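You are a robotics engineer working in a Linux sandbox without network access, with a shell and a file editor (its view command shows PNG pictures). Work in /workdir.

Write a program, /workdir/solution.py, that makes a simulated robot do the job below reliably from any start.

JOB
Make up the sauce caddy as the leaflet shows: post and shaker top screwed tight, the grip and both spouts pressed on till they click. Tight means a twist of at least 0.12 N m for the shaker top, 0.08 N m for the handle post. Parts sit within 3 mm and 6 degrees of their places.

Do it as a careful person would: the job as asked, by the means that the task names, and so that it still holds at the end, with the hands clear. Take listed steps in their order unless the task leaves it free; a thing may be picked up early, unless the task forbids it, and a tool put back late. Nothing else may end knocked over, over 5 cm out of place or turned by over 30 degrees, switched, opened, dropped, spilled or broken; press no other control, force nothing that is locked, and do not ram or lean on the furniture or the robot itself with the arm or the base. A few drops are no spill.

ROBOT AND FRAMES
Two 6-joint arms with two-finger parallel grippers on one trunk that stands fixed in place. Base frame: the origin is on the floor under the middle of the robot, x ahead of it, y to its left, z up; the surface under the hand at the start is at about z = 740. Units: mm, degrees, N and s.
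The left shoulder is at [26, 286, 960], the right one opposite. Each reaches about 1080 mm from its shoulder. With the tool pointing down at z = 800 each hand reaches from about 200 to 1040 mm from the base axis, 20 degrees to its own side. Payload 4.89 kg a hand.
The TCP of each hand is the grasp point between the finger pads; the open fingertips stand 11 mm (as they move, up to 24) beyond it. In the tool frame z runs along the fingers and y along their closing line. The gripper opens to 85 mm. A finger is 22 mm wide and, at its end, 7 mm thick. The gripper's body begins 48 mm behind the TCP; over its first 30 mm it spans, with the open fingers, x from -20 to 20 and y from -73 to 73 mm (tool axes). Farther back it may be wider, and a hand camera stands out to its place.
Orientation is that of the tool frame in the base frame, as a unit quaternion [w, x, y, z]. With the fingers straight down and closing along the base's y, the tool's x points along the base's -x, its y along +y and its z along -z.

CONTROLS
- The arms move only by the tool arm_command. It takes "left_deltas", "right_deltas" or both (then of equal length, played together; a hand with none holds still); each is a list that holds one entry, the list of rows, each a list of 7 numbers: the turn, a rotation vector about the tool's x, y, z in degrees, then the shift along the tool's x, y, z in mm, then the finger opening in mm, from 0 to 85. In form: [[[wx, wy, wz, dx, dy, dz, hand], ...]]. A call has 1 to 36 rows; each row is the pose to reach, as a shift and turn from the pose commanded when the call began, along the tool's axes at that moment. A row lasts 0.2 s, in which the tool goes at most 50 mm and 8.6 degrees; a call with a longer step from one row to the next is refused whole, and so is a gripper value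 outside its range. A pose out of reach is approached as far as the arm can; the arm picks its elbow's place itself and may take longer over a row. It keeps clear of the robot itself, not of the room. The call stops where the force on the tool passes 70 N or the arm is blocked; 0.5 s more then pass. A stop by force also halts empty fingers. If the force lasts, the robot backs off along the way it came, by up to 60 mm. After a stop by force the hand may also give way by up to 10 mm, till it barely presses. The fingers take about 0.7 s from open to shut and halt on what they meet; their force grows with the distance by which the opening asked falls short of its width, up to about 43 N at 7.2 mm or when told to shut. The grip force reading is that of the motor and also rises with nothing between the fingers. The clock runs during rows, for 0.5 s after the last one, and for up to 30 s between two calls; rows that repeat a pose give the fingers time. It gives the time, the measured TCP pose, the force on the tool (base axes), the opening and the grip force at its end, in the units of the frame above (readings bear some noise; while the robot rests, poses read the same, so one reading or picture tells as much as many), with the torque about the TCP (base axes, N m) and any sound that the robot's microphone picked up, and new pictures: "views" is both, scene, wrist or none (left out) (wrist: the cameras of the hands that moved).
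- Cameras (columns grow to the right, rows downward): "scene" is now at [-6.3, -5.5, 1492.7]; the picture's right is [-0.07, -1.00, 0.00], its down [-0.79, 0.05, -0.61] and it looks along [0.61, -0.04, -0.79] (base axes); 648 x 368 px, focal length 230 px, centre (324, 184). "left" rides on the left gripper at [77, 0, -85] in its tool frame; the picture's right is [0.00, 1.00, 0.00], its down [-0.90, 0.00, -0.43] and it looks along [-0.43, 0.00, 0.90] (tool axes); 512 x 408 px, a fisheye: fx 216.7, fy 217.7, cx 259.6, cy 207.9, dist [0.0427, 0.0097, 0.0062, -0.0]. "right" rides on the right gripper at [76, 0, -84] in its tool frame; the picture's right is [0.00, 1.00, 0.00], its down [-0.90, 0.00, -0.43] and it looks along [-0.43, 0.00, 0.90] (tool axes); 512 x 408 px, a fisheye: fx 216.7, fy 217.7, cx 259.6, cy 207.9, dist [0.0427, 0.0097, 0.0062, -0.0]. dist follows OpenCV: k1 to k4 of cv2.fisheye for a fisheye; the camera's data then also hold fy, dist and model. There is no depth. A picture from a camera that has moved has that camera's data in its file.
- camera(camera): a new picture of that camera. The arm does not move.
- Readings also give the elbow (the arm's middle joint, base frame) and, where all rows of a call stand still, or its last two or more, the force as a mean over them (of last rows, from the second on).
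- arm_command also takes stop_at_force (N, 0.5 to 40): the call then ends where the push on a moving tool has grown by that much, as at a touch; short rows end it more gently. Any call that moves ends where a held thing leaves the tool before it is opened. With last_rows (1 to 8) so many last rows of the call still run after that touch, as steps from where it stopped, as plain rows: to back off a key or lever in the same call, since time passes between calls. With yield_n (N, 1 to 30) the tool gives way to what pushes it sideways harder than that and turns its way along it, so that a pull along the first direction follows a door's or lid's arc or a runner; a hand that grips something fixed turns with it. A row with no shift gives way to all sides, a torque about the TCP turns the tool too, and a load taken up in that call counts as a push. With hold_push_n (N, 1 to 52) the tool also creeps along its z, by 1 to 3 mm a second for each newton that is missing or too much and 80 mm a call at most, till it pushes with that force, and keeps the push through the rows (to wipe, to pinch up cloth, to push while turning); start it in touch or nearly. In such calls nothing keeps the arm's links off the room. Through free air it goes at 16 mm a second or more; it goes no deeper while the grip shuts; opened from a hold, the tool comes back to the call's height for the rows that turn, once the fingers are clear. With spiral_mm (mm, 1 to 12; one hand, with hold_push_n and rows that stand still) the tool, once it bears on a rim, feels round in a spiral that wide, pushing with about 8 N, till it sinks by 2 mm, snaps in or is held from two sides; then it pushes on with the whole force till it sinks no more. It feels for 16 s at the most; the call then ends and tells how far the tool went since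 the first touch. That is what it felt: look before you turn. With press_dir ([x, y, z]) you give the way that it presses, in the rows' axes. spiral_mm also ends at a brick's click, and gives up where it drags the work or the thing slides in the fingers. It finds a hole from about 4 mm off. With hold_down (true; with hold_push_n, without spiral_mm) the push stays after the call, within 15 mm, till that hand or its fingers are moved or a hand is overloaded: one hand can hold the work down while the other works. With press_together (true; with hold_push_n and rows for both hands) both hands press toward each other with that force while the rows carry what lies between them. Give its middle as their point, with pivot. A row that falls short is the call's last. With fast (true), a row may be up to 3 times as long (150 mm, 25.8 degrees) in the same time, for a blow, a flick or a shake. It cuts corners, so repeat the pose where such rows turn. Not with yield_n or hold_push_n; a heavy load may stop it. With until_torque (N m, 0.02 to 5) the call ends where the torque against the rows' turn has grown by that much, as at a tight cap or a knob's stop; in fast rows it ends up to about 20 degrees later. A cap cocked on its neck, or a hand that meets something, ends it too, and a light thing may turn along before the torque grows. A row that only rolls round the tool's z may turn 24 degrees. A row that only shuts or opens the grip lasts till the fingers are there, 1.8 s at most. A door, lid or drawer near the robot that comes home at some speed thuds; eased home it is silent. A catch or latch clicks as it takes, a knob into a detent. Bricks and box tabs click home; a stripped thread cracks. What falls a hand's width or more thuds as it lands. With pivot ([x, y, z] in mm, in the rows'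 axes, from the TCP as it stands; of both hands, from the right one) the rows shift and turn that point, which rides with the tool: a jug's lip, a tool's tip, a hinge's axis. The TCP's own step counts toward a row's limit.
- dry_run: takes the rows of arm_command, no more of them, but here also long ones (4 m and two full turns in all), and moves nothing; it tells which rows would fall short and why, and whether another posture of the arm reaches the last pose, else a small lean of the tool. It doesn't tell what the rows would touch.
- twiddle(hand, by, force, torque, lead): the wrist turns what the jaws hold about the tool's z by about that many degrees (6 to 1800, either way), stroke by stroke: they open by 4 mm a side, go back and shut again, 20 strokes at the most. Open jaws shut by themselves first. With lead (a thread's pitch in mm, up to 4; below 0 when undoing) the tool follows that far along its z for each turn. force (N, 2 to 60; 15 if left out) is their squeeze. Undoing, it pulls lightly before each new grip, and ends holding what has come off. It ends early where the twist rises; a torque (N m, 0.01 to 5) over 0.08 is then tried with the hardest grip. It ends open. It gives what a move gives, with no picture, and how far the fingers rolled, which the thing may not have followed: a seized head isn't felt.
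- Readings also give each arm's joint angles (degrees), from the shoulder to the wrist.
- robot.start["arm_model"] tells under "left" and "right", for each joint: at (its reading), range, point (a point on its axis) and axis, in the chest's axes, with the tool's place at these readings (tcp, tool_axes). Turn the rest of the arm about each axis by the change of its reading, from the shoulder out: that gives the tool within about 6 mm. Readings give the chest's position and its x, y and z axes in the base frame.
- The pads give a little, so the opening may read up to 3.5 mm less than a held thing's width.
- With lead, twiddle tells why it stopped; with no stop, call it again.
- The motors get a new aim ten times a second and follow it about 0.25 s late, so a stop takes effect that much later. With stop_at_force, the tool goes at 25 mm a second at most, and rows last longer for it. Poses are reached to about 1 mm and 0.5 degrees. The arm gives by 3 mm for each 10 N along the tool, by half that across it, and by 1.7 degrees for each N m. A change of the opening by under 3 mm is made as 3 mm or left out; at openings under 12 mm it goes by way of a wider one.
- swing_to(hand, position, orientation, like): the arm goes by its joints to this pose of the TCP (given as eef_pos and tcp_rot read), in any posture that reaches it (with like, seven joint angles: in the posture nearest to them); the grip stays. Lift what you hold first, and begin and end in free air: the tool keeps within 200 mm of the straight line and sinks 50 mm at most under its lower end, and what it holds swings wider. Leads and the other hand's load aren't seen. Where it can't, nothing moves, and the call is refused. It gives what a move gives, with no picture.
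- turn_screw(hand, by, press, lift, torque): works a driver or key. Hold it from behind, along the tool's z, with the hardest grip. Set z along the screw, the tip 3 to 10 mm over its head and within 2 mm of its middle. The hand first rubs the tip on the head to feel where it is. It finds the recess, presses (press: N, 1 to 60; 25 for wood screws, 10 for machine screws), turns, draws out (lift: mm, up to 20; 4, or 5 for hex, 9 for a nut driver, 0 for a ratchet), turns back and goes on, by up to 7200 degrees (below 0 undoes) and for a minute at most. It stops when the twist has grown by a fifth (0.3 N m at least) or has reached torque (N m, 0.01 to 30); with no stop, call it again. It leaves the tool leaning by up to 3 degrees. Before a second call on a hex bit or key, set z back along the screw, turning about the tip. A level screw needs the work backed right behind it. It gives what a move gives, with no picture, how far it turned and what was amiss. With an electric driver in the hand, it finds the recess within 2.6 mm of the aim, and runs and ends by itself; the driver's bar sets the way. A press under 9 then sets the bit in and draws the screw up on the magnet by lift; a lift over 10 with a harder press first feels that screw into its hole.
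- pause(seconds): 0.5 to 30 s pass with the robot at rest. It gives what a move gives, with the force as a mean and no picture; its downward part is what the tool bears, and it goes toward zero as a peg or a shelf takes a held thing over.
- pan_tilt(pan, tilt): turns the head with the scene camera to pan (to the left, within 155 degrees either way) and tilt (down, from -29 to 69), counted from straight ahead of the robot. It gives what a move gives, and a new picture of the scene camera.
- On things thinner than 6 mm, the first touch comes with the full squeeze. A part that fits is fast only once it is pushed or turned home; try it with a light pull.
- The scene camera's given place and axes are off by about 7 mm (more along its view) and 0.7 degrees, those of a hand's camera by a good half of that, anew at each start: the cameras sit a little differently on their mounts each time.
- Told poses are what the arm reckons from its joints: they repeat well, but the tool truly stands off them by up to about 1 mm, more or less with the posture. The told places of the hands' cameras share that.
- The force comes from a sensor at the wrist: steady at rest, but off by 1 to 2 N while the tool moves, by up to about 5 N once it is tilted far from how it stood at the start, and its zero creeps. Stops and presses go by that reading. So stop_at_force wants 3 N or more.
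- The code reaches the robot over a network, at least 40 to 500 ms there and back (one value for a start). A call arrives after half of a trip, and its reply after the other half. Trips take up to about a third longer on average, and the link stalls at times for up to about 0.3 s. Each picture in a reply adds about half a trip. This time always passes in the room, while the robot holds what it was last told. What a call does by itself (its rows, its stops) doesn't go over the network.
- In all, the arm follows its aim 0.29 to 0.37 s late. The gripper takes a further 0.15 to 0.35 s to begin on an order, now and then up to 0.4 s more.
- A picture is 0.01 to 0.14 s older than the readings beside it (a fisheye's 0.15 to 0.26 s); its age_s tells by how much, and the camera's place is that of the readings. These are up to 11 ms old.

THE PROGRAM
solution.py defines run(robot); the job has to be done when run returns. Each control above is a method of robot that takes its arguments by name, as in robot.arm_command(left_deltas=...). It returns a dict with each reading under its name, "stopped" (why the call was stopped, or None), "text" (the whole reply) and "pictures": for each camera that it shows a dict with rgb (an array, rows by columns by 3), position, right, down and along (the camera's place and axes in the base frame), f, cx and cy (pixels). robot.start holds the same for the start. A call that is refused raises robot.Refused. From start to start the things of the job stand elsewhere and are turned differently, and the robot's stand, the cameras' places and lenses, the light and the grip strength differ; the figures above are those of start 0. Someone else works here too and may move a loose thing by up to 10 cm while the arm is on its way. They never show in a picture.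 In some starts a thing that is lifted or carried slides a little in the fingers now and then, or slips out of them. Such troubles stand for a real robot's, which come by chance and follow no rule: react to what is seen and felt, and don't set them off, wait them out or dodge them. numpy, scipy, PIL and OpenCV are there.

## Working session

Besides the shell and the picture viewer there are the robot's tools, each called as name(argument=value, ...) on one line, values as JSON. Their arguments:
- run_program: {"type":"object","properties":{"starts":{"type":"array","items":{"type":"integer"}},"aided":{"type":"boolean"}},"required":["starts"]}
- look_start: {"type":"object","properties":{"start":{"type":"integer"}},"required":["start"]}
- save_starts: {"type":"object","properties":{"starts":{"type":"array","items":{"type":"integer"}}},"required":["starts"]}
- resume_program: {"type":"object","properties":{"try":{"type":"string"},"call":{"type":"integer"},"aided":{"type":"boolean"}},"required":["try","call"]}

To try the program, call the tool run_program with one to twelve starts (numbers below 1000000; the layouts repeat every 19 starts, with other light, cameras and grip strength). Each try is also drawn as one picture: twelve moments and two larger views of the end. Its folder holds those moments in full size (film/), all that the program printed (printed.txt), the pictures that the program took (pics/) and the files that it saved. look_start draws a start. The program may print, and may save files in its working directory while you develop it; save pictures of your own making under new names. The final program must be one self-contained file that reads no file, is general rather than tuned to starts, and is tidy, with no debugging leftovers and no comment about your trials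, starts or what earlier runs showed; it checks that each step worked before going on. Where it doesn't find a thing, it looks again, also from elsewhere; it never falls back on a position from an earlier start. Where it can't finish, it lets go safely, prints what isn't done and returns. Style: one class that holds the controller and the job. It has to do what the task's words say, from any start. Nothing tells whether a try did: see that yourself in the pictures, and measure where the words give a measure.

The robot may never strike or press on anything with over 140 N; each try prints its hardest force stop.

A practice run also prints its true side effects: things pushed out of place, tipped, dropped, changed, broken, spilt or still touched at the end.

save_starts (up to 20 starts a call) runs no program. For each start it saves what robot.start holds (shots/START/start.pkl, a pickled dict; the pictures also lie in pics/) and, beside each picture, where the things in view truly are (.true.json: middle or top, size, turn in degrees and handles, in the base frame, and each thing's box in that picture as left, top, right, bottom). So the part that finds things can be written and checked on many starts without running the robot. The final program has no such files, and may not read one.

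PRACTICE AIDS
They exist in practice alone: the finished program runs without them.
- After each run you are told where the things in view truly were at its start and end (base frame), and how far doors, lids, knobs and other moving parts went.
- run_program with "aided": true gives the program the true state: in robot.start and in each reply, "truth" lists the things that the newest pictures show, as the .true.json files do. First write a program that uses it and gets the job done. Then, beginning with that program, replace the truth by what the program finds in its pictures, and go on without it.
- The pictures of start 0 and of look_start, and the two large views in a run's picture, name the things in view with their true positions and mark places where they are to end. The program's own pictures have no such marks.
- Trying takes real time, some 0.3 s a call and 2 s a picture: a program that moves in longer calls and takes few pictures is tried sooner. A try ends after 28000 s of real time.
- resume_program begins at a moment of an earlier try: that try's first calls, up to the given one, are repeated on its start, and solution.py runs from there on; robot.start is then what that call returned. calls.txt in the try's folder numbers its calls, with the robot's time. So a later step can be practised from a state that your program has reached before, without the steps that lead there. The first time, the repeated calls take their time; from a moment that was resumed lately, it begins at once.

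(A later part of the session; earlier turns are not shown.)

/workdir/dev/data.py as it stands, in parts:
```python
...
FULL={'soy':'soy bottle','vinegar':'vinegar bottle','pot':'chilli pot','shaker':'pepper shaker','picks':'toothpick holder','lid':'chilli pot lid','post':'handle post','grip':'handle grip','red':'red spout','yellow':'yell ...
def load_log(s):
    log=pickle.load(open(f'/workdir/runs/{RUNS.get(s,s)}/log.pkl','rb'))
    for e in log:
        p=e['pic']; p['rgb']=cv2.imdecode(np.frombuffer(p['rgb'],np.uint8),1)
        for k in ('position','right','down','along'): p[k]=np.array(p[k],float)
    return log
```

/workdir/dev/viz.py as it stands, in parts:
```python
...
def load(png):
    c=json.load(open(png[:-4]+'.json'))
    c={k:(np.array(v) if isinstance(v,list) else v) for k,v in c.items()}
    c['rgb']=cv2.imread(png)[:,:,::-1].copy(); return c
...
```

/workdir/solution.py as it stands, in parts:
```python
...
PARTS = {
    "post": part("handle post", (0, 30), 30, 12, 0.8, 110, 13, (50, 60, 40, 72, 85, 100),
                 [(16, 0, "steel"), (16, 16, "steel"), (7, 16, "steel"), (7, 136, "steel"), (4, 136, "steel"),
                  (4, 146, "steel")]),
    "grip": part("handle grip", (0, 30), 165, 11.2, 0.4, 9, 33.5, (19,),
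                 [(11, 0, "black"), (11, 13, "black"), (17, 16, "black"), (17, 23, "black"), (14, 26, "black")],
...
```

```bash
cd /workdir; cat src/d_seeing.py; cat src/x_dev.py; cat src/x_drop.py; cat src/z_main.py
```

```text
    # ------------------------------------------------------------------------------------------------------- seeing

    def look(self, hand):
        picture = self.robot.camera(camera=hand)["pictures"][hand]
        position, axes = self.frame(hand)
        points = hand_points(round(self.reading[hand + "_gripper_width"]))
        fingers = points[(points[:, 0] < 25) & (points[:, 2] > -95)]
        view = make_view(picture, self.mount[hand], position + fingers @ axes.T)
        view.hand = hand
        self.tint.setdefault(hand, balance(view, self.tint.get(hand)))
        if self.caddy is not None:
            set_backdrop(view, self.table, self.leaflet, self.caddy)
        return view

    def look_at(self, hand, point, yaw, distance):
        """Take a picture of a point from above, as near to the given heading and distance as there is room for."""
        options = np.array([(turn, farther, back, lean) for turn in (0, -25, 25, -50, 50) for farther in (0, 30, 60)
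                            for back in (0, 40, 80, 130, 180) for lean in (0, -12, 12)])
        poses = np.array([pose_with(np.array([77, 0, -85]) + (distance + farther) * np.array([-0.23, 0, 0.97]),
                                    point - [back, 0, 0], np.clip(yaw + turn, -150, 150), lean)
                          for turn, farther, back, lean in options])
        room = np.minimum(self.clearance(hand, poses, self.opening[hand]), 22)
        self.travel(hand, poses[np.argmax(20 * room - abs(options) @ [1, 1, 1, 3] - 30 * self.shunned(hand, poses))])
        return self.look(hand)

    def find_room(self):
        """From high above, find the table, the leaflet and roughly the caddy."""
        views, shift = [], (0, 60, -60)[self.setbacks % 3]
        for hand in HANDS:
            self.fingers(hand, 85)
            self.move(hand, np.r_[self.pose(hand)[:2], 1060, 0, 0], [500 + shift, 170 * SIDE[hand], 1060, 0, 0])
            views.append(self.look(hand))
        near, far, right, left = find_table(views)
        for hand, y in zip(HANDS, (max(left - 150, 170), min(right + 150, -170))):
            self.move(hand, [max(min(near + 230, far - 150), 480), y, 1060, 0, 0])
            views.append(self.look(hand))
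        self.table = find_table(views)
        self.leaflet = find_leaflet(views, self.table)
        self.caddy = find_caddy(views, self.table)

    def sweep(self):
        """Pictures of the caddy and of the table's ends from several sides, by both hands."""
        views, turn = [], (0, 20, -20)[self.setbacks % 3]
        near, far, right, left = self.table
        for hand, y in zip(HANDS, (left - 120, right + 120)):
            self.park(hand)
            self.fingers(hand, 85)
            for yaw in (0, 70, -70):
                views.append(self.look_at(hand, caddy_point(self.caddy, 0, 0, DECK), yaw + turn, 260))
            table_end = np.array([near + 200, y - 60 * SIDE[hand], TABLE])
            views.append(self.look_at(hand, table_end, 80 * SIDE[hand] + turn, 330))
            for x in (far - 130, near + 160):
                views.append(self.look_at(hand, np.array([x, y, TABLE]), turn, 320))
        return views

    def calibrate(self, views):
        """Fit each camera's mount to the empty caddy, and tell by its wells which way round the caddy stands."""
        rough = find_caddy(views, self.table)
        fits = max(([fit_caddy([view for view in views if view.hand == hand], rough + Z * yaw, {}, calibrate=True)
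                     for hand in HANDS] for yaw in (0, 180)), key=lambda fits: fits[0].share + fits[1].share)
        if min(fit.share for fit in fits) < 0.55:
            raise RuntimeError("the caddy's edges are not clear")
        self.mount = {hand: fit.mount for hand, fit in zip(HANDS, fits)}
        self.caddy, self.calibrated = (fits[0].caddy + fits[1].caddy) / 2, True
        views[:] = [mounted(view, self.mount[view.hand]) for view in views]
        self.table = find_table(views)
        self.leaflet = find_leaflet(views, self.table)

    def set_caddy(self, caddy):
        """Take on a new pose of the caddy, with all that sits in it."""
        for name in self.seated:
            self.places[name] = (placed(caddy, np.r_[local_xy(self.caddy, *self.places[name][0][:2]),
                                                     self.places[name][0][2]][None])[0], Z)
        self.caddy = caddy

    def track_caddy(self, view):
        """Keep up with small shifts of the caddy; a view that shows little of it only serves to notice large ones."""
        in_hand = {self.held.name: self.held_place()} if self.held else {}
        fit = max((fit_caddy([view], self.caddy, {**self.places, **in_hand}, far) for far in (False, True)),
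                  key=lambda fit: fit.share)
        shift = abs(fit.caddy - self.caddy).max()
        if fit.in_sight > 50 and (fit.share < 0.3 or shift > 10):
            raise RuntimeError("the caddy is not where it was")
        if fit.in_sight > 150 and fit.share > 0.7:
            self.set_caddy(fit.caddy)

    def others(self, name):
        return {other: place for other, place in self.places.items() if other != name}

    def survey(self):
        """Look over the whole table and note where everything is."""
        if not self.calibrated:
            self.caddy = None
            self.find_room()
        views = self.sweep()
        if not self.calibrated:
            self.calibrate(views)
        else:
            fit = fit_caddy(views, self.caddy, self.places)
            if fit.share < 0.5:
                rough = find_caddy(views, self.table)
                rough[2] = self.caddy[2] + (rough[2] - self.caddy[2] + 90) % 180 - 90
                self.set_caddy(rough)
                fit = fit_caddy(views, self.caddy, self.places)
            self.set_caddy(fit.caddy)
        for view in views:
            set_backdrop(view, self.table, self.leaflet, self.caddy)
        for name in reversed(list(self.seated)):
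            capped = any(PARTS[other].host == name for other in self.seated)
            if not capped and not shows(views, name, self.places[name][0], self.others(name)):
                del self.places[name], self.seated[name]
        for name in [name for name in self.places if name not in self.seated]:
            found = find_again(views, name, self.places.pop(name), self.places)
            if found.shares[0] > 0.55:
                self.places[name] = found.place
        missing = [name for name in LARGEST_FIRST if name not in self.places and not self.search(views, name)]
        if missing:
            spots = find_spots(views, self.table, self.leaflet, self.caddy, self.places)
            for spot in thickest(spots, len(missing) + 1):
                views += [self.look_at(nearer_hand(spot), spot - 70 * heading(yaw), yaw, 280) for yaw in (-50, 50)]
            missing = [name for name in missing if not self.search(views, name)]
        if missing:
            raise RuntimeError("not in sight: " + ", ".join(PARTS[name].label for name in missing))

    def note_seated(self, name):
        self.seated[name] = SimpleNamespace(fast=not proud(name), turned=0.0, tight=0)

    def search(self, views, name):
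        """Look for a part all over the table and the caddy.  One not yet handled likely rests as it was laid out."""
        spots, resting = find_spots(views, self.table, self.leaflet, self.caddy, self.places), attitudes(name)
        seat, host = self.home(name) + Z * proud(name), PARTS[name].host
        seats = [self.home(well) for well in WELLS if well not in self.seated]
        may_be_seated = name in self.handled and (not host or host in self.seated)
        tries = [(np.vstack([spots, *seats, *[seat] * may_be_seated]), resting)]
        if name not in self.handled and len(spots):
            tries.insert(0, (spots, resting[1:] if name == "post" else resting[:1]))
        for spots, resting in tries:
            found = find_part(views, name, spots, resting, self.places)
            off_seat = np.linalg.norm(middle_of(name, found.place) - middle_of(name, (seat, Z)))
            if may_be_seated and off_seat < 4 and tilt_of(found.place) < 20 and found.shares[0] > 0.15:
                self.places[name] = (self.home(name), Z)
                self.note_seated(name)
                return True
            if found.shares[0] > 0.42:
                self.places[name] = found.place
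                return True
        return False

    def confirm(self, name, views):
        """Check in the last of some close views that a part is still there, and correct its place by all of them."""
        found = find_again(views, name, self.places[name], self.others(name))
        shift = np.linalg.norm(middle_of(name, found.place) - middle_of(name, self.places[name]))
        if found.shares[1] < 0.3 or shift > 12:
            raise RuntimeError("the %s is not where it was" % PARTS[name].label)
        self.places[name] = found.place
        return found.place[0]

    def stands_upright(self, name):
        """Whether a part is the right way up.  Of a shaker top that has been dropped, only a close look tells."""
        if name == "top" and name in self.handled and abs(self.places[name][1][2]) > 0.9:
            middle, half = middle_of(name, self.places[name]), PARTS[name].height / 2
            view = self.look_at(nearer_hand(middle), middle, (0, 60, -60)[self.setbacks % 3], 190)
            axis = Z if shows_holes(view, middle + Z * (half - 1)) else -Z
            self.places[name] = (middle - axis * half, axis)
        return tilt_of(self.places[name]) < 20

    def verify(self, name):
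        """Look at a fitted part."""
        hand = self.hand
        view = self.look_at(hand, middle_of(name, self.places[name]), self.pose(hand)[3], 230)
        self.track_caddy(view)
        if not shows([view], name, self.places[name][0], self.others(name)):
            raise RuntimeError("the %s is not seen in its place" % PARTS[name].label)

import pickle, time, traceback
np.set_printoptions(suppress=True,precision=1,linewidth=200)
FULL={'soy':'soy bottle','vinegar':'vinegar bottle','pot':'chilli pot','shaker':'pepper shaker','picks':'toothpick holder','lid':'chilli pot lid','post':'handle post','grip':'handle grip','red':'red spout','yellow':'yellow spout','top':'shaker top'}
_shows,_find_part,_fit_caddy=shows,find_part,fit_caddy
def shows(views,name,*a):
    r=_shows(views,name,*a); m=match(views,name,(0,0,a[0][2]),a[0][None]*[1,1,0],3); print('    shows',name,len(views),'%.2f %.2f'%(m.colour[0],m.share[0]),r); return r
def find_part(views,name,spots,*a):
    r=_find_part(views,name,spots,*a); m=middle_of(name,r.place); t=JOB.truth.get(FULL[name])
    print('    find',name,len(views),len(spots),m,'tilt %.0f'%tilt_of(r.place),'%.2f %.2f'%tuple(r.shares),*(('err',m-t['centre'],t['tilt']) if t else ())); return r
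def fit_caddy(views,*a,**k):
    r=_fit_caddy(views,*a,**k); t=JOB.truth.get('wooden caddy'); print('    caddy',len(views),r.caddy,r.mount,r.in_sight,'%.2f'%r.share,(t['centre'],t['yaw']) if t else ''); return r
class Spy:
    def __init__(s,r): s.r=r; s.start=r.start; s.Refused=r.Refused; s.n=0
    def arm_command(s,**k):
        s.n+=1; return s.r.arm_command(**k)
    def dry_run(s,**k):
        s.n+=1; rep=s.r.dry_run(**k)
        if 'fall short' in rep['text']: print('    dry',JOB.tag,rep['text'][:150])
        return rep
    def camera(s,camera):
        s.n+=1; rep=s.r.camera(camera=camera); j=JOB
        for x in rep.get('truth') or []: j.truth[x['name']]=x
        p=dict(rep['pictures'][camera]); p['rgb']=cv2.imencode('.png',p['rgb'])[1].tobytes()
        j.log.append(dict(tag=j.tag,call=s.n,hand=camera,pic=p,truth=dict(j.truth),reading={k:v for k,v in j.reading.items() if k not in('pictures','truth','arm_model')},held=j.held and (j.held.name,j.held.place),places=dict(j.places),mount=j.mount,room=(j.table,j.leaflet,j.caddy),seated=list(j.seated),tint=dict(j.tint)))
        return rep
class Dev(SauceCaddyJob):
    def __init__(self,robot):
        super().__init__(Spy(robot)); self.log=[]; self.truth={}; self.tag='start'; self.tw=None
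    def trace(self,tag,h):
        l=self.reading; print('   ',tag,'call',self.robot.n,'t',l['time_s'],h,self.pose(h),'F',l[h+'_contact_force'],'w',l[h+'_gripper_width'],l.get('heard',''))
    def step(self,tag): self.tag=tag; print('==',tag,'call',self.robot.n,'t',self.reading['time_s'],'pic',len(self.log))
    def survey(self): self.step('survey'); super().survey()
    def stand_up(self,n,p): self.step('stand '+n); super().stand_up(n,p)
    def fetch(self,n,p): self.step('fetch '+n); super().fetch(n,p)
    def set_aside(self,n,p): r=super().set_aside(n,p); print('  aside',n,r,self.places.get(n,[0])[0]); return r
    def insert(self,n,p): self.step('aim '+n); print('   ',p); super().insert(n,p)
    def verify(self,n): self.step('verify '+n); super().verify(n)
    def plan_stand(self,n): p=super().plan_stand(n); print('   ',p); return p
    def plan_strokes(self,*a): p=super().plan_strokes(*a); print('   ',p); return p
    def feel(self,hand,pose,**kw):
        r=super().feel(hand,pose,**kw)
        if self.held: print('    feel',self.held.name,r,self.held_place()[0]-self.home(self.held.name),self.reading[hand+'_contact_force'])
        return r
    def push(self,hand,force,turn=0.0,**kw):
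        super().push(hand,force,turn,**kw); self.trace('push %d turn %d'%(force,turn),hand); self.tw=self.twist(hand) if turn else None
    def fingers(self,hand,opening):
        r=super().fingers(hand,opening)
        if self.tw is not None: print('    twist %.3f'%(self.tw-self.twist(hand))); self.tw=None
        return r
    def let_go(self):
        print('  in',self.tag,self.robot.n,self.hand,self.pose(self.hand),self.heard[-1:]); super().let_go()
def run(robot):
    global JOB
    import io,contextlib
    JOB=j=Dev(robot); out=io.StringIO(); t0=time.process_time()
    with contextlib.redirect_stdout(out):
        try: j.run()
        except Exception: traceback.print_exc(file=out)
    pickle.dump(j.log,open('log.pkl','wb')); open('trace.txt','w').write(out.getvalue())
    L=out.getvalue().splitlines()
    for l in L:
        if not l.startswith(('    ','==')): print(l[:200])
    print('cpu %.0f'%(time.process_time()-t0),'pecks',{n:k for n in PARTS for k in [sum(l.startswith('    feel '+n) for l in L)] if k>2})

class Drop(Dev):
    def __init__(self,robot):
        super().__init__(robot)
        self.rng=np.random.default_rng(int(abs(sum(robot.start['left_eef_pos'])+sum(robot.start['right_eef_pos']))*10)+SEED)
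        self.todo=set(self.rng.choice(POOL,NDROP,replace=False))
    def travel(self,hand,goal):
        if self.held and self.tag.startswith('aim') and self.held.name in self.todo:
            n=self.held.name; self.todo.discard(n)
            self.park(HANDS[hand=='left'])
            path=interpolate([self.pose(hand),*self.route(hand,goal)],20,8)
            self.move(hand,*path[:1+self.rng.integers(len(path))])
            print('DROP',n,'from',self.held_place()[0]-[0,0,TABLE],'call',self.robot.n)
            w=self.held.width; self.held=None
            self.fingers(hand,w+6); self.robot.r.pause(seconds=0.5); self.robot.n+=1
            raise RuntimeError('dropped')
        super().travel(hand,goal)
    def survey(self):
        try: super().survey()
        finally:
            for n in self.handled:
                t=self.truth.get(FULL[n])
                if n not in self.seated and t: print('  true',n,t['centre'],t['tilt'],'| seen',*((middle_of(n,self.places[n]),round(tilt_of(self.places[n]))) if n in self.places else ('-',)))
Dev=Drop
SEED=2; POOL=list(PARTS); NDROP=3


def run(robot):
    SauceCaddyJob(robot).run()
```

```bash
cd /workdir; ls runs/041_start60; cat runs/041_start60/printed.txt | head -40; grep -n "fell short" -B25 -A12 runs/041_start60/trace.txt | cut -c1-220 | head -90
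```

```text
calls.txt
film
film.png
log.pkl
pics
printed.txt
solution.py
trace.txt
Setback: the left hand fell short.
  in aim post 89 left [728.9 -33.6 936.4  -0.2   0.8] []
  true post [780.0, -112.0, 751.0] 95 | seen [ 781.  -111.8  751.7] 94
Setback: no room to take hold of the handle post.
  in survey 135 right [ 616.9 -261.8  965.    19.9    0.2] []
  true post [780.0, -112.0, 751.0] 95 | seen [ 781.  -111.   751.7] 94
Setback: no room to take hold of the handle post.
  in survey 179 right [ 616.6 -264.6  964.7  -20.3    0.3] []
  true post [780.0, -112.0, 751.0] 95 | seen [ 781.  -111.8  751.7] 94
Setback: no room to take hold of the handle post.
  in survey 223 right [ 617.9 -265.1  965.1    0.2    0.1] []
  true post [780.0, -112.0, 751.0] 95 | seen [ 781.  -111.   751.7] 94
Setback: no room to take hold of the handle post.
  in survey 267 right [ 617.7 -262.9  965.    20.     0.2] []
  true post [780.0, -112.0, 751.0] 95 | seen [ 781.  -111.   751.7] 94
Setback: no room to take hold of the handle post.
  in survey 311 right [ 616.8 -265.7  965.6  -20.    -0. ] []
Not done: handle post, handle grip, soy bottle, vinegar bottle, red spout, yellow spout, chilli pot, pepper shaker, toothpick holder, shaker top, chilli pot lid.
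cpu 45 pecks {}
5-    caddy 6 [697.8 -32.  270.4] [ 2.7 -2.4  2.8  0.3  0.4  0.1] 2150 0.92 ([697.0, -31.0, 761.0], -90.0)
6-    find soy 12 693 [ 558.2 -279.   794. ] tilt 0 0.74 0.39 err [1.2 0.  0. ] 0
7-    find vinegar 12 615 [ 804.2 -286.5  799. ] tilt 0 0.84 0.74 err [ 1.2 -1.5  0. ] 0
8-    find pot 12 495 [603.2 198.8 766. ] tilt 0 0.78 0.55 err [ 1.2 -1.2  0. ] 0
9-    find shaker 12 409 [715.  248.2 776.5] tilt 0 0.85 0.50 err [ 1.  -0.8  0.5] 0
10-    find picks 12 330 [559.   19.5 776. ] tilt 0 0.81 0.74 err [ 0.  -0.5  0. ] 0
11-    find lid 12 283 [ 628.8 -294.   754. ] tilt 0 0.79 0.79 err [ 1.8 -1.   0. ] 0
12-    find red 12 219 [ 727.  -231.8  756.5] tilt 0 0.87 0.71 err [ 0.  -0.8  0.5] 0
13-    find yellow 12 185 [541.8  81.  756.5] tilt 0 0.88 0.53 err [ 0.8 -1.   0.5] 0
14-    find post 12 155 [ 622.8 -202.5  751.7] tilt 94 0.84 0.81 err [ 1.8 -0.5  0.7] 95
15-    find top 12 95 [687.2 161.2 749. ] tilt 0 0.83 0.47 err [ 1.2 -0.8  0. ] 0
16-    find grip 12 69 [ 523.  -111.8  753. ] tilt 0 0.77 0.61 err [ 2.  -0.8  0. ] 0
17-    namespace(merit=np.float64(28.36579536555397), hand='left', pick=array([ 638.8, -202.5,  768.2, -180. ,  -25. ]), put=array([692. ,   8.5, 825.8, -40. ,  69.3]), width=np.float64(14.0), spot=array([703.6,  -1.3, 7
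18-== stand post call 54 t 64.5 pic 16
19-    find post 1 25 [ 622.8 -201.8  751.7] tilt 94 0.82 0.82 err [1.8 0.2 0.7] 95
20-    namespace(merit=np.float64(28.399884878544853), hand='left', pick=array([ 638.8, -201.8,  768.2, -180. ,  -25. ]), put=array([692. ,   8.5, 825.8, -40. ,  69.3]), width=np.float64(14.0), spot=array([703.6,  -1.3, 
21-    find post 2 25 [ 622.8 -201.8  751.7] tilt 94 0.83 0.82 err [1.8 0.2 0.7] 95
22-    feel post True [-23.2  29.9  -1.4] [2.1, 1.0, -1.4]
23-== fetch post call 72 t 108.1 pic 18
24-    find post 1 25 [705.4  -3.7 843. ] tilt 0 0.62 0.62 err [ 1.4 -1.7  0. ] 0
25-    find post 2 25 [704.7  -3.7 843. ] tilt 0 0.67 0.67 err [ 0.7 -1.7  0. ] 0
26-== aim post call 85 t 126.6 pic 20
27-    namespace(merit=np.float64(34.0), hand='left', lean=0, pick_yaw=np.float64(0.0), put_yaw=np.float64(0.0))
28-    caddy 1 [698.  -32.9 270.3] [] 390 1.00 ([697.0, -31.0, 761.0], -90.0)
29-    caddy 1 [698.  -32.9 270.3] [] 390 1.00 ([697.0, -31.0, 761.0], -90.0)
30:Setback: the left hand fell short.
31-  in aim post 89 left [728.9 -33.6 936.4  -0.2   0.8] []
32-== survey call 93 t 138.0 pic 21
33-    caddy 12 [697.8 -32.5 270.4] [] 4301 0.88 ([697.0, -31.0, 761.0], -90.0)
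34-    find soy 12 25 [ 558.2 -279.   794. ] tilt 0 0.74 0.50 err [1.2 0.  0. ] 0
35-    find vinegar 12 25 [ 804.2 -286.5  799. ] tilt 0 0.79 0.76 err [ 1.2 -1.5  0. ] 0
36-    find pot 12 25 [602.5 198.8 766. ] tilt 0 0.78 0.67 err [ 0.5 -1.2  0. ] 0
37-    find shaker 12 25 [714.2 248.2 776.5] tilt 0 0.83 0.23 err [ 0.2 -0.8  0.5] 0
38-    find picks 12 25 [559.   19.5 776. ] tilt 0 0.81 0.74 err [ 0.  -0.5  0. ] 0
39-    find lid 12 25 [ 627.2 -293.2  754. ] tilt 0 0.79 0.80 err [ 0.2 -0.2  0. ] 0
40-    find red 12 25 [ 727.8 -231.   756.5] tilt 0 0.84 0.73 err [0.8 0.  0.5] 0
41-    find yellow 12 25 [541.   81.  756.5] tilt 0 0.86 0.46 err [ 0.  -1.   0.5] 0
42-    find top 12 25 [687.2 161.2 749. ] tilt 0 0.82 0.44 err [ 1.2 -0.8  0. ] 0
```

```bash
cd /workdir; sed -n 80,96p runs/041_start60/calls.txt | cut -c1-400; cat src/a_geometry.py
```

```text
80 118.5 s arm_command
81 120.0 s arm_command
82 121.2 s arm_command
83 124.3 s arm_command
84 125.6 s arm_command
85 126.6 s arm_command
86 127.0 s dry_run
87 132.0 s arm_command
88 132.1 s camera
89 133.3 s arm_command
90 134.4 s arm_command
91 135.7 s arm_command
92 137.1 s arm_command
93 138.0 s arm_command
94 138.1 s dry_run
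95 142.0 s arm_command
96 143.8 s arm_command
"""Make up the sauce caddy as its leaflet shows.

Units are mm, degrees, N and N m, in the base frame.  A tool pose is [x, y, z, yaw, lean]: the TCP, the heading of the
tool, and how far the fingers are swung from straight down towards that heading.  A part's place is (origin, axis): the
middle of its underside and the direction from there to its top.
"""
from contextlib import suppress
from functools import lru_cache, partial
from types import SimpleNamespace

import cv2
import numpy as np
from scipy.ndimage import gaussian_filter, gaussian_filter1d, map_coordinates, maximum_filter1d
from scipy.optimize import least_squares
from scipy.spatial import ConvexHull
from scipy.spatial.transform import Rotation

TABLE = 740.0
DECK = TABLE + 30.0
CADDY_HALF = (105.0, 64.0)
HANDS = ("left", "right")
SIDE = {"left": 1, "right": -1}
Z = np.array([0.0, 0.0, 1.0])
UP = np.array([0.0, 0.0, 1.0, 0.0, 0.0])
ARM_GIVE = 0.41  # mm by which the commanded pose runs ahead of the tool for each N of push


def part(label, seat, home, entry, play, hold, width, waist, outline, host=None):
    """Describe a part.

    seat: its place in the caddy's own axes; home: the height of its underside over the table once fitted; entry: how
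    far it sinks from the first possible touch; play: how far off centre it still goes in; hold, width: the height of
    the fingertips on it and its width there; waist: where along it to take it when it lies, best first; outline:
    (radius, height, colour of the stretch that ends there), from the underside up; host: the part it goes on.
    """
    profile = np.array([point[:2] for point in outline], float)
    return SimpleNamespace(label=label, seat=seat, home=home, entry=entry, play=play, hold=hold, width=width,
                           waist=waist, host=host, profile=profile, colours=[point[2] for point in outline],
                           height=profile[-1, 1])


def spout_outline(colour):
    return [(14, 0, colour), (14, 15, colour), (4.5, 19, colour), (2.3, 33, colour)]


# In the leaflet's order.
PARTS = {
    "post": part("handle post", (0, 30), 30, 12, 0.8, 110, 13, (50, 60, 40, 72, 85, 100),
                 [(16, 0, "steel"), (16, 16, "steel"), (7, 16, "steel"), (7, 136, "steel"), (4, 136, "steel"),
                  (4, 146, "steel")]),
    "grip": part("handle grip", (0, 30), 165, 11.2, 0.4, 9, 33.5, (19,),
                 [(11, 0, "black"), (11, 13, "black"), (17, 16, "black"), (17, 23, "black"), (14, 26, "black")],
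                 "post"),
    "soy": part("soy bottle", (-68, 30), 10, 20, 1.5, 99.5, 18, (42, 30, 18),
                [(21, 0, "sauce"), (23, 2, "sauce"), (23, 24, "sauce"), (23, 48, "red"), (19.5, 72, "sauce"),
                 (12.5, 98, "sauce"), (9, 98, "black"), (9, 108, "black")]),
    "vinegar": part("vinegar bottle", (68, 30), 10, 20, 1.5, 109.5, 18, (52, 66, 38, 78, 24),
                    [(19, 0, "brown"), (21, 2, "brown"), (21, 22, "brown"), (21, 83, "yellow"), (17.5, 96, "brown"),
                     (12, 108, "brown"), (9, 108, "brown"), (9, 118, "brown")]),
    "red": part("red spout", (-68, 30), 108, 9.5, 0.6, 3, 28, (9,), spout_outline("red"), "soy"),
    "yellow": part("yellow spout", (68, 30), 118, 9.5, 0.6, 3, 28, (9,), spout_outline("yellow"), "vinegar"),
    "pot": part("chilli pot", (-68, -30), 10, 20, 1.5, 32, 48, (28, 40, 14),
                [(22, 0, "white"), (24, 2, "white"), (24, 52, "white"), (20, 52, "white")]),
    "shaker": part("pepper shaker", (0, -30), 10, 20, 1.5, 42, 36, (38, 52, 24, 12),
                   [(16.5, 0, "pepper"), (18, 2, "pepper"), (18, 27, "pepper"), (18, 45, "black"), (18, 61, "pepper"),
                    (16, 63, "pepper"), (13.2, 63, "pepper"), (13.2, 73, "pepper")]),
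    "picks": part("toothpick holder", (68, -30), 10, 20, 1.5, 42, 31, (38, 54, 24, 12),
                  [(14, 0, "green"), (15.5, 2, "green"), (15.5, 64, "green"), (12, 72, "green")]),
    "top": part("shaker top", (0, -30), 73.6, 9, 0.8, 2, 35, (7,),
                [(17.5, 0, "steel"), (17.5, 12, "steel"), (12, 16.5, "steel"), (3, 18, "steel")], "shaker"),
    "lid": part("chilli pot lid", (-68, -30), 55, 7, 1.5, 16, 15.5, (8,),
                [(18, 0, "white"), (18, 7, "white"), (24, 7, "white"), (24, 9, "white"), (6.5, 15, "white"),
                 (7.8, 25, "blue"), (6, 28, "blue")], "pot"),
}
LARGEST_FIRST = ("soy", "vinegar", "pot", "shaker", "picks", "lid", "red", "yellow", "post", "top", "grip")
WELLS = {"soy": 23.75, "vinegar": 21.75, "pot": 24.75, "shaker": 18.75, "picks": 16.25}
PRESSED = ("grip", "red", "yellow")
# Length and turn of each thread, the twist to reach, and the push while running down and while tightening.  It is the
# push that keeps the shaker from spinning in its well.
THREADS = {"post": SimpleNamespace(length=4.0, turn=1440, twist=0.095, push=6, final_push=6),
           "top": SimpleNamespace(length=5.4, turn=540, twist=0.135, push=10, final_push=20)}
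# Colours against the table's, in logarithms: the palest and the deepest (red - green, blue - green), the spread about
# the line between them, and the range of lightness.
COLOURS = {
    "table": ((-0.01, 0.01), (0.02, -0.03), 0.035, (-0.55, 0.3)),
    "wood": ((0.24, -0.27), (0.50, -0.68), 0.06, (-1.5, 0.2)),
    "paper": ((0.11, -0.17), (0.16, -0.30), 0.05, (-0.2, 1.0)),
    "white": ((0.10, -0.15), (0.14, -0.21), 0.045, (-0.4, 1.0)),
    "steel": ((0.08, -0.10), (0.12, -0.18), 0.045, (-0.15, 1.2)),
    "black": ((0.09, -0.12), (0.14, -0.17), 0.045, (-2.5, -0.25)),
    "black gloss": ((0.0, 0.0), (0.15, -0.14), 0.07, (-2.5, -0.9)),
    "sauce": ((0.02, 0.0), (0.45, -0.10), 0.09, (-2.5, -0.65)),
    "sauce over wood": ((0.15, -0.15), (0.62, -0.66), 0.09, (-2.5, -1.15)),
    "pepper": ((0.11, -0.15), (0.20, -0.30), 0.045, (-0.8, 0.4)),
    "chilli": ((0.16, -0.18), (0.80, -0.27), 0.06, (-1.0, 0.5)),
    "brown": ((0.22, -0.12), (0.65, -0.55), 0.10, (-1.3, -0.15)),
    "red": ((0.45, -0.09), (1.55, -0.22), 0.11, (-1.1, 0.3)),
    "yellow": ((0.23, -0.62), (0.36, -1.90), 0.07, (-1.0, 0.4)),
    "green": ((-0.22, -0.34), (-0.62, -0.62), 0.09, (-1.4, 0.2)),
    "blue": ((-0.03, 0.10), (-0.18, 0.38), 0.05, (-0.7, 0.3)),
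}
SECOND_COLOURS = {"black": "black gloss", "sauce": "sauce over wood"}


# ---------------------------------------------------------------------------------------------------------- geometry

def heading(yaw):
    angle = np.radians(yaw)
    return np.stack([np.cos(angle), np.sin(angle), np.zeros_like(angle)], -1)


def unit(vectors):
    return vectors / (np.linalg.norm(vectors, axis=-1, keepdims=True) + 1e-9)


def axes_about(axis):
    """A rotation matrix whose third column is the given direction."""
    first = unit(np.cross([0.0, 1.0, 0.0] if abs(axis[2]) > 0.7 else Z, axis))
    return np.stack([first, np.cross(axis, first), axis], 1)


def tool_axes(pose):
    pose = np.asarray(pose, float)
    ahead, side = heading(pose[..., 3]), heading(pose[..., 3] + 90)
    lean = np.radians(pose[..., 4])[..., None]
    along = ahead * np.sin(lean) - Z * np.cos(lean)
    return np.stack([np.cross(side, along), side, along], -1)


def tip_reach(opening):
    """How far the fingertips stand beyond the TCP."""
    return np.sqrt(57.5 ** 2 - (opening / 2 - 5.7) ** 2) - 33.2


def pose_with(local, point, yaw, lean):
    """The poses that bring a point given in the tool's axes to a point in the room."""
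    yaw, lean = np.broadcast_arrays(np.asarray(yaw, float), np.asarray(lean, float))
    pose = np.concatenate([np.zeros(yaw.shape + (3,)), yaw[..., None], lean[..., None]], -1)
    pose[..., :3] = point - tool_axes(pose) @ np.asarray(local, float)
    return pose


def drawn_back(poses, distance):
    """The poses moved back along the tool."""
    return pose_with([0, 0, distance], poses[..., :3], poses[..., 3], poses[..., 4])


def tip_pose(point, yaw, lean, opening):
    return pose_with([0, 0, tip_reach(opening)], point, yaw, lean)


def grasp_pose(name, origin, yaw, lean):
    """The poses that hold an upright part; a leaning fingertip keeps its lower corner off what lies beneath it."""
    spec = PARTS[name]
    corner = 11 * abs(np.sin(np.radians(lean))) if name in ("soy", "vinegar", "red", "yellow", "top", "lid") else 0
    return tip_pose(origin + Z * (spec.hold + corner), yaw, lean, spec.width)


def interpolate(poses, step, turn):
    """Fill a list of poses with steps of at most `step` mm and `turn` degrees, leaving out the first."""
    path = [np.asarray(poses[0], float)]
    for goal in poses[1:]:
        start, change = path[-1], np.asarray(goal, float) - path[-1]
        count = max(1, int(np.ceil(max(np.linalg.norm(change[:3]) / step, np.hypot(*change[3:]) / turn))))
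        path += [start + change * k / count for k in range(1, count + 1)]
    return np.array(path[1:])


def high_ways(start, goal):
    """Ways up, across and down, if need be drawn towards the robot; first those just above the parts on the table."""
    low, ways = min(start[2], goal[2]), []
    first = max(low, TABLE + 160) if np.linalg.norm((goal - start)[:2]) > 30 else low
    for height in np.r_[np.arange(first, 1141, 20), np.arange(first - 20, low - 20, -20)]:
        for back in (0, 70, 140):
            corners = np.array([start, start, goal, goal])
            corners[:, 2] = np.maximum(corners[:, 2], height)
            corners[1:3, 0] = np.minimum(corners[1:3, 0], max(start[0], goal[0]) - back)
            ways.append([*(corners if back else corners[[0, 3]]), goal])
    return ways


def low_ways(start, goal, gaps_at):
    """Ways, straight or swerving, that rise only where the gap round the hand asks for it."""
    heights, ends, ways = np.arange(min(start[2], goal[2]), 1141, 20), np.array([start, goal]), []
    aside, end_gaps = np.r_[unit(np.cross(Z, (goal - start)[:3])), 0, 0], np.maximum(gaps_at(ends) - 1, 5)
    for swerve in (0, 60, -60, 130, -130):
        way = interpolate([start, start, (start + goal) / 2 + swerve * aside, goal], 30, 16) * (1 - UP)
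        gaps = np.array([gaps_at(way + UP * height) for height in heights])
        near_ends = end_gaps + np.linalg.norm(way[:, None, :2] - ends[:, :2], axis=2) / 20
        enough = np.minimum(np.minimum(gaps.max(0) - 2, 20), near_ends.min(1))
        lowest = maximum_filter1d(heights[np.argmax(gaps >= enough, 0)], 3)
        lowest[[0, -1]] = np.maximum(lowest[[0, -1]], ends[:, 2])
        way[:, 2] = np.minimum(np.maximum.accumulate(lowest), np.maximum.accumulate(lowest[::-1])[::-1])
        ways.append([*way, goal])
    return ways


def box_points(x, y, z, pitch):
    ticks = [np.linspace(low, high, int(np.ceil(abs(high - low) / pitch)) + 1) for low, high in (x, y, z)]
    points = np.stack(np.meshgrid(*ticks, indexing="ij"), -1)
    shell = np.ones(points.shape[:3], bool)
    shell[1:-1, 1:-1, 1:-1] = False
    return points[shell]


@lru_cache(maxsize=None)
def hand_points(opening):
    """Points all over the gripper and its camera, in the tool's axes."""
    half, tip = opening / 2, tip_reach(opening)
    finger = [box_points((-11, 11), (half, half + 7.5), (tip - 6, tip), 8),
              box_points((-11, 11), (half, half + 13), (tip - 38, tip - 6), 11),
              box_points((-16, 16), (half, half + 31), (tip - 52, tip - 41), 11)]
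    for share in np.linspace(0, 1, 5):
        y = (1 - share) * (half + 31) + share * (62 + 0.13 * opening)
        z = (1 - share) * (tip - 50) - share * (62 + 0.3 * opening)
        finger.append(box_points((-19, 19), (10, y), (z, z), 12))
    finger = np.vstack(finger)
    body = [39 * heading(np.arange(0, 360, 15.0)) + Z * z for z in (-100, -130, -160, -200, -250, -295)]
    plug = box_points((-55, -28), (-16, 16), (-123, -82), 11)
    camera = box_points((60, 98), (-18, 18), (-118, -80), 13)
    return np.vstack([finger, finger * [1, -1, 1], *body, plug, camera])


def radius_at(name, height):
    radii, heights = PARTS[name].profile.T
    heights = heights + 1e-6 * np.arange(len(heights))
    return np.maximum(np.interp(height - 0.01, heights, radii), np.interp(height + 0.01, heights, radii))


def solid_points(name, place):
    """Points all over a part that stands or lies at the given place."""
    heights = np.unique(np.r_[PARTS[name].profile[:, 1], np.arange(0, PARTS[name].height, 12)])
    ring = heading(np.arange(0, 360, 30.0))
    points = np.vstack([ring * radius_at(name, height) + Z * height for height in heights])
    return place[0] + points @ axes_about(place[1]).T


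def nearer_hand(point):
    return "left" if point[1] > 0 else "right"


def parked(side):
    return np.array([400, 500 * side, 1020, 0, 0.0])


def arm_posture(hand, poses):
    """For each pose, the margin in degrees to the arm's limits, and the centres of balls that cover its wrist."""
    axes, sign = tool_axes(poses), -SIDE[hand]
    shoulder = np.array([60.0, 420.0 * SIDE[hand], 960.0])
    wrist = poses[:, :3] - 242 * axes[:, :, 2]
    x, y = (wrist - shoulder)[:, :2].T
    bearing = np.degrees(np.arctan2(y, x) - sign * np.arcsin(np.minimum(134 / np.hypot(x, y), 1)))
    ahead, side = heading(bearing), heading(bearing + 90)
    inward = -sign * np.degrees(np.arcsin(np.sum(axes[:, :, 2] * side, 1)))
    link = unit(np.cross(axes[:, :, 2], side))
    middle = wrist - 100 * link
    out, up = np.sum((middle - shoulder) * ahead, 1), middle[:, 2] - shoulder[2]
    elbow = np.arccos(np.clip((out ** 2 + up ** 2 - 425 ** 2 - 392 ** 2) / (2 * 425 * 392), -1, 1))
    forearm = np.arctan2(up, out) - np.arctan2(425 * np.sin(elbow), 392 + 425 * np.cos(elbow))
    fold, elbow = np.degrees([np.arctan2(link[:, 2], np.sum(link * ahead, 1)) - forearm, elbow])
    roll = -np.degrees(np.arctan2(np.sum(link * axes[:, :, 1], 1), -np.sum(link * axes[:, :, 0], 1)))
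    roll += 360 * np.round((poses[:, 3] - bearing - roll) / 360)
    joints = [elbow - 15, 152 - elbow, 70 + inward, 168 - abs(roll), 152 - fold]
    own_arm = [55 - inward, (165 - fold - inward) / 2, np.maximum(145 - elbow, (out - 170) / 4), (out - 20) / 4]
    trunk = [(np.hypot(x, y + 2 * shoulder[1]) - 295) / 4,
             np.maximum(wrist[:, 0] - 235, wrist[:, 2] - 1040) / 4]
    other_hand = [(np.linalg.norm(point[:, :2] - parked(sign)[:2], axis=1) - 230) / 4 for point in (wrist, poses)]
    outer = middle - sign * 127 * side
    balls = [middle + sign * 15 * side, middle - 20 * link, (middle + wrist) / 2, (middle + outer) / 2, outer,
             outer - sign * 20 * side]
    return np.min(joints + own_arm + trunk + other_hand, 0), np.stack(balls, 1)


def proud(name):
    """How far over its home a part rests before it is screwed or pressed on."""
    return THREADS[name].length if name in THREADS else float(name in PRESSED)


def tilt_of(place):
    return np.degrees(np.arccos(np.clip(place[1][2], -1, 1)))


def azimuth_of(place):
    return np.degrees(np.arctan2(place[1][1], place[1][0]))


def middle_of(name, place):
    return place[0] + place[1] * PARTS[name].height / 2


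def caddy_point(caddy, u, v, z):
    return np.array([caddy[0], caddy[1], z]) + u * heading(caddy[2]) + v * heading(caddy[2] + 90)


def local_xy(frame, x, y):
    """Coordinates along and across the heading of a frame given as (x, y, yaw)."""
    cos, sin = np.cos(np.radians(frame[2])), np.sin(np.radians(frame[2]))
    return (x - frame[0]) * cos + (y - frame[1]) * sin, (y - frame[1]) * cos - (x - frame[0]) * sin


def ground_at(caddy, x, y):
    u, v = local_xy(caddy, x, y)
    return np.where((abs(u) < CADDY_HALF[0]) & (abs(v) < CADDY_HALF[1]), DECK, TABLE)


def longest_run(flags):
    """First and last index of the longest stretch of true values, or None."""
    edges = np.flatnonzero(np.diff(np.r_[0, flags.astype(int), 0])).reshape(-1, 2)
    if not len(edges):
        return None
    first, end = edges[np.argmax(edges[:, 1] - edges[:, 0])]
    return first, end - 1


def next_probe(touches, play, sink):
    """Where a bore most likely is, given earlier touches as (x, y, height over the expected rim).

    Close to the bore a part settles a little into the chamfer, and within its play it sinks in altogether.
    """
    ticks = np.arange(-7, 7.01, 0.15)
    x, y = np.meshgrid(ticks, ticks, indexing="ij")
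    touches = np.array(touches)[:, :, None, None]
    miss = np.hypot(x - touches[:, 0], y - touches[:, 1])
    inside = 1 / (1 + np.exp(np.minimum((miss - play) / 0.1, 30)))
    doubt = np.minimum(0.003 * 1.35 ** np.arange(len(touches)), 0.5)[::-1, None, None]
    belief = 0
    for rim in np.arange(-2, 9, 0.25):
        height = touches[:, 2] - rim
        on_rim = np.exp(-0.5 * ((height + 0.75 * np.maximum(play + 1.2 - miss, 0)) / 0.3) ** 2)
        sunk = 0.4 * np.exp(-0.5 * ((height + sink) / 0.8) ** 2)
        belief += (np.exp(-0.5 * rim ** 2) + 0.02) * np.prod(inside * sunk + (1 - inside) * on_rim + doubt, 0)
    belief = gaussian_filter(belief / (1 + (x ** 2 + y ** 2) / 6) ** 3, max(play, 0.5) / 0.25)
    return np.array([x.flat[belief.argmax()], y.flat[belief.argmax()], 0])
```

```bash
cd /workdir/dev; cat data.py | head -40; python3 - <<'E'
from data import *
L=load_log('041_start60')
for e in L[17:22]:
    r=e['reading']; print(e['tag'],e['call'],r['time_s'],r['left_eef_pos'],r['left_joint angles'],r['left_contact_force'],r.get('stopped'),e['held'])
    print('   ',r['text'][:600].replace('\n',' | '))
E
```

```text
import pickle,sys,glob,os
sys.path.insert(0,'/workdir'); sys.path.insert(0,'/workdir/dev')
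import numpy as np, cv2
np.set_printoptions(suppress=True,precision=2,linewidth=200)
RUNS={0:'022_start0',**{s:f'023_start{s}' for s in range(1,7)},**{s:f'027_start{s}' for s in range(7,19)}}
FULL={'soy':'soy bottle','vinegar':'vinegar bottle','pot':'chilli pot','shaker':'pepper shaker','picks':'toothpick holder','lid':'chilli pot lid','post':'handle post','grip':'handle grip','red':'red spout','yellow':'yellow spout','top':'shaker top'}
def load_log(s):
    log=pickle.load(open(f'/workdir/runs/{RUNS.get(s,s)}/log.pkl','rb'))
    for e in log:
        p=e['pic']; p['rgb']=cv2.imdecode(np.frombuffer(p['rgb'],np.uint8),1)
        for k in ('position','right','down','along'): p[k]=np.array(p[k],float)
    return log
stand post 63 91.2 [639.2, -201.4, 801.5] [42.6, 55.1, 0.0, 68.1, 142.3, 106.5, -140.2] [0.6, -0.3, 0.7] None None
    time_s: 91.2 | left_eef_pos: [639.2, -201.4, 801.5] | left_tcp_rot: [0.002, 0.976, 0.0, 0.217] | left_contact_force: [0.6, -0.3, 0.7] | left_ft_torque: [0.07, 0.12, 0.03] | left_gripper_width: 34.4 | left_finger_force: 0.0 | left_joint angles: [42.6, 55.1, 0.0, 68.1, 142.3, 106.5, -140.2] | left_elbow: [312.0, 179.0, 1203.0] | right_eef_pos: [400.0, -499.9, 1019.5] | right_tcp_rot: [0.001, 0.0, 1.0, 0.0] | right_contact_force: [0.6, 0.1, 0.1] | right_ft_torque: [-0.03, 0.09, 0.01] | right_gripper_width: 85.1 | right_finger_force: 0.0 | right_joint angles: [-35.9, -22.0, 0.0, 125.7, 103.8, 89.9, -35.9] | right_elbow: [-65.2, 
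fetch post 76 114.0 [705.4, -2.9, 989.2] [23.3, 40.0, 0.0, 57.9, 97.6, 90.3, 23.4] [0.0, -0.2, 1.0] None None
    time_s: 114.0 | left_eef_pos: [705.4, -2.9, 989.2] | left_tcp_rot: [-0.002, -0.001, 1.0, 0.004] | left_contact_force: [0.0, -0.2, 1.0] | left_ft_torque: [0.04, -0.01, -0.01] | left_gripper_width: 30.8 | left_finger_force: 0.1 | left_joint angles: [23.3, 40.0, 0.0, 57.9, 97.6, 90.3, 23.4] | left_elbow: [308.0, 305.0, 1285.9] | right_eef_pos: [400.1, -499.8, 1019.5] | right_tcp_rot: [0.001, 0.0, 1.0, 0.0] | right_contact_force: [-0.3, 0.2, 0.7] | right_ft_torque: [-0.04, -0.04, 0.0] | right_gripper_width: 85.1 | right_finger_force: 0.0 | right_joint angles: [-35.8, -21.9, 0.0, 125.7, 103.8, 89.9, -35.9] | right_elbow: [-65.2, 
fetch post 79 115.6 [705.3, -4.1, 950.8] [23.3, 41.0, 0.0, 61.8, 102.6, 89.8, 23.3] [0.8, 0.0, 0.7] None None
    time_s: 115.6 | left_eef_pos: [705.3, -4.1, 950.8] | left_tcp_rot: [-0.003, -0.001, 1.0, -0.001] | left_contact_force: [0.8, 0.0, 0.7] | left_ft_torque: [0.02, 0.12, 0.03] | left_gripper_width: 30.8 | left_finger_force: 0.1 | left_joint angles: [23.3, 41.0, 0.0, 61.8, 102.6, 89.8, 23.3] | left_elbow: [313.9, 303.1, 1281.1] | right_eef_pos: [400.0, -499.8, 1019.5] | right_tcp_rot: [0.001, 0.0, 1.0, 0.0] | right_contact_force: [-0.2, 0.2, 0.8] | right_ft_torque: [-0.04, -0.03, -0.01] | right_gripper_width: 85.1 | right_finger_force: 0.1 | right_joint angles: [-35.8, -22.0, 0.0, 125.7, 103.8, 89.9, -35.9] | right_elbow: [-65.2,
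aim post 88 132.0 [728.6, -31.1, 941.1] [24.3, 46.5, 0.0, 53.8, 100.5, 89.7, 24.6] [0.4, 0.4, -0.3] None ('post', (array([  0.31,   0.  , 133.5 ]), array([-0., -0., -1.])))
    time_s: 132.0 | left_eef_pos: [728.6, -31.1, 941.1] | left_tcp_rot: [0.001, -0.003, 1.0, -0.003] | left_contact_force: [0.4, 0.4, -0.3] | left_ft_torque: [-0.01, 0.07, 0.0] | left_gripper_width: 12.9 | left_finger_force: 40.8 | left_joint angles: [24.3, 46.5, 0.0, 53.8, 100.5, 89.7, 24.6] | left_elbow: [338.1, 287.0, 1253.2] | right_eef_pos: [400.0, -499.8, 1019.5] | right_tcp_rot: [0.001, 0.0, 1.0, 0.0] | right_contact_force: [0.0, -0.1, 0.4] | right_ft_torque: [0.01, 0.0, -0.01] | right_gripper_width: 85.1 | right_finger_force: 0.0 | right_joint angles: [-35.8, -22.0, 0.0, 125.7, 103.8, 89.9, -35.9] | right_elbow: [-65.2, 
survey 99 147.9 [711.2, -19.4, 936.0] [24.2, 43.6, 0.0, 59.7, 103.1, 90.0, 69.2] [0.4, -0.4, -0.1] None None
    time_s: 147.9 | left_eef_pos: [711.2, -19.4, 936.0] | left_tcp_rot: [-0.001, -0.383, 0.924, 0.0] | left_contact_force: [0.4, -0.4, -0.1] | left_ft_torque: [0.04, 0.04, -0.01] | left_gripper_width: 84.8 | left_finger_force: 0.1 | left_joint angles: [24.2, 43.6, 0.0, 59.7, 103.1, 90.0, 69.2] | left_elbow: [323.8, 294.2, 1268.1] | right_eef_pos: [400.2, -499.8, 1019.4] | right_tcp_rot: [0.001, 0.0, 1.0, 0.0] | right_contact_force: [-0.2, -0.7, 0.4] | right_ft_torque: [0.09, -0.03, -0.01] | right_gripper_width: 85.1 | right_finger_force: 0.0 | right_joint angles: [-35.8, -21.9, 0.0, 125.7, 103.8, 89.9, -35.8] | right_elbow: [-65
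```

```bash
cd /workdir; grep -l "fell short" runs/*/trace.txt runs/*/printed.txt | sort -u; grep -h -A1 "fell short" runs/03*/trace.txt runs/04*/trace.txt | cut -c1-160
```

```text
runs/031_start10/printed.txt
runs/031_start10/trace.txt
runs/034_start34/printed.txt
runs/034_start34/trace.txt
runs/041_start60/printed.txt
runs/041_start60/trace.txt
Setback: the left hand fell short.
  in fetch red 207 left [ 360.9 -378.9  961.1    0.1    0. ] []
--
Setback: the left hand fell short.
  in fetch red 236 left [ 361.1 -377.7  962.4  -43.4    0. ] []
--
Setback: the left hand fell short.
  in fetch red 265 left [ 361.9 -409.2  897.2   29.8  -11.6] []
--
Setback: the left hand fell short.
  in survey 268 left [ 361.8 -409.4  897.7   30.   -11.7] []
--
Setback: the left hand fell short.
  in survey 271 left [ 361.8 -409.4  897.7   30.   -11.7] []
--
Setback: the left hand fell short.
  in survey 274 left [ 361.8 -409.4  897.7   30.   -11.7] []
--
Setback: the right hand fell short.
  in survey 296 right [ 738.9 -127.1  919.7  -49.3    1.7] []
--
Setback: the left hand fell short.
  in aim post 89 left [728.9 -33.6 936.4  -0.2   0.8] []
```

```bash
cd /workdir/dev; python3 - <<'E'
from data import *
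L=load_log('041_start60')
ims=[cv2.resize(L[i]['pic']['rgb'],None,fx=1.5,fy=1.5) for i in (19,20)]
cv2.imwrite('/tmp/a.png',np.hstack(ims)[...,::-1])
for i in (18,19,20,21): print(i,L[i]['truth'].get('handle post'))
E
```

```text
18 {'name': 'handle post', 'centre': [704.0, -2.0, 843.0], 'size': [32.0, 32.0, 146.0], 'yaw': 140.0, 'tilt': 0, 'foot_top_z': [770.0, 916.0]}
19 {'name': 'handle post', 'centre': [704.0, -2.0, 843.0], 'size': [32.0, 32.0, 146.0], 'yaw': 140.0, 'tilt': 0, 'foot_top_z': [770.0, 916.0]}
20 {'name': 'handle post', 'centre': [730.0, -32.0, 859.0], 'size': [32.0, 32.0, 146.0], 'yaw': 46.0, 'tilt': 0, 'foot_top_z': [786.0, 933.0]}
21 {'name': 'handle post', 'centre': [780.0, -112.0, 751.0], 'size': [32.0, 32.0, 146.0], 'yaw': 151.0, 'tilt': 95, 'foot_top_z': [728.0, 775.0]}
```

View /tmp/a.png

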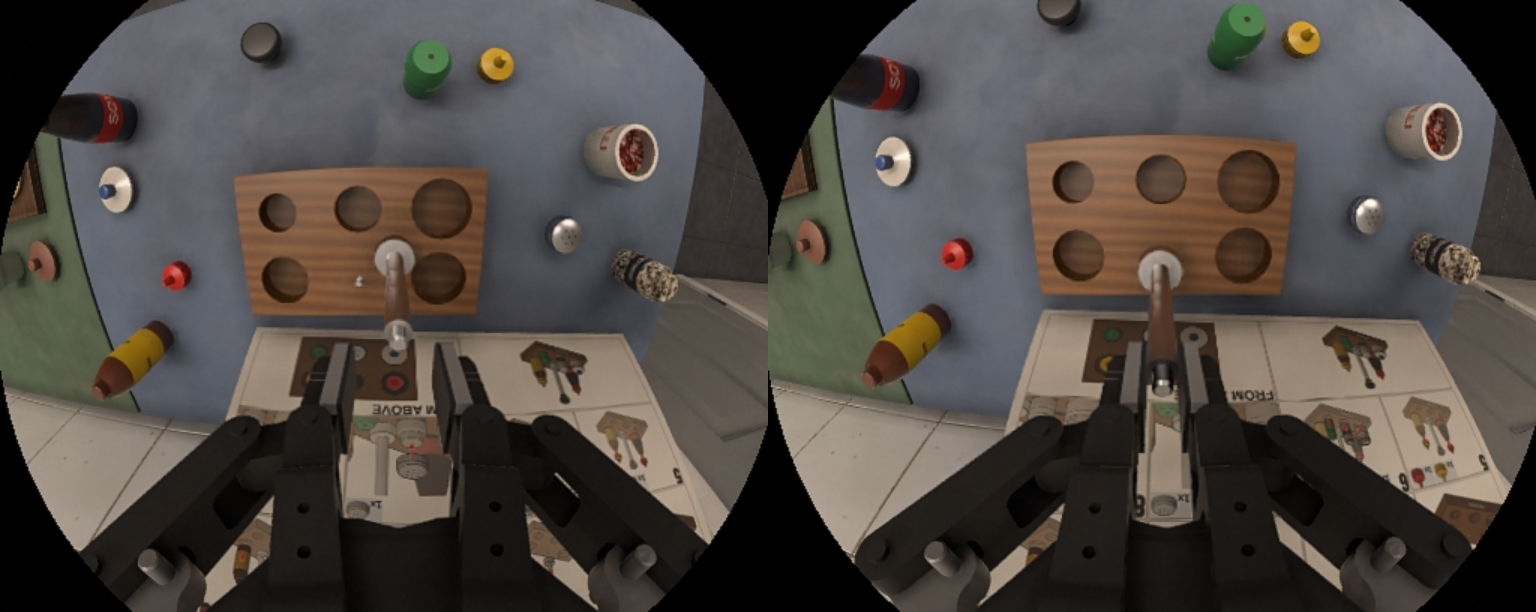

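```bash
cd /workdir/dev; cat > slides.py <<'E'
from data import *
from scipy.spatial.transform import Rotation
import solution as S
rows=[]
for d in sorted(glob.glob('../runs/03[1-8]*')+glob.glob('../runs/04*')):
    if not os.path.exists(d+'/log.pkl'): continue
    log=pickle.load(open(d+'/log.pkl','rb'))
    for e in log:
        if e['held'] and e['tag'].startswith('aim'):
            n,pl=e['held']; h=e['hand']; r=e['reading']; w,x,y,z=r[h+'_tcp_rot']; A=Rotation.from_quat([x,y,z,w]).as_matrix()
            m=np.array(r[h+'_eef_pos'])+A@(pl[0]+pl[1]*S.PARTS[n].height/2); t=e['truth'].get(FULL[n])
            if t:
                err=np.array(t['centre'])-m; rows.append(np.linalg.norm(err))
                if np.linalg.norm(err)>3.5 : print(os.path.basename(d),n,err,t['tilt'])
print(len(rows))
E
python3 slides.py
```

```text
031_start10 post [ 0.7 -0.6 -3.4] 0
031_start10 vinegar [ 0.5 -1.6 -4. ] 0
031_start12 vinegar [ 0.2 -0.9 -3.7] 0
031_start4 vinegar [-1.1 -1.3 -3.2] 2
033_start24 vinegar [-0.2 -0.1 -4.6] 0
035_start26 top [-4.3  2.2  0.4] 180
036_start35 red [-2.3  5.7 -2. ] 90
036_start35 red [-2.   5.9 -2.7] 90
036_start35 red [ -4.4 -11.7  -2.8] 91
037_start39 picks [ 0.3  0.4 -4.8] 0
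037_start42 top [-0.5  0.5  7.7] 2
040_start103 vinegar [ 0.3 -0.1 -4.7] 1
040_start103 shaker [-0.6 -0.1 -4.3] 0
041_start60 post [  1.4  -0.5 -21.6] 0
041_start72 shaker [ 0.1  0.1 -5.5] 0
710
```

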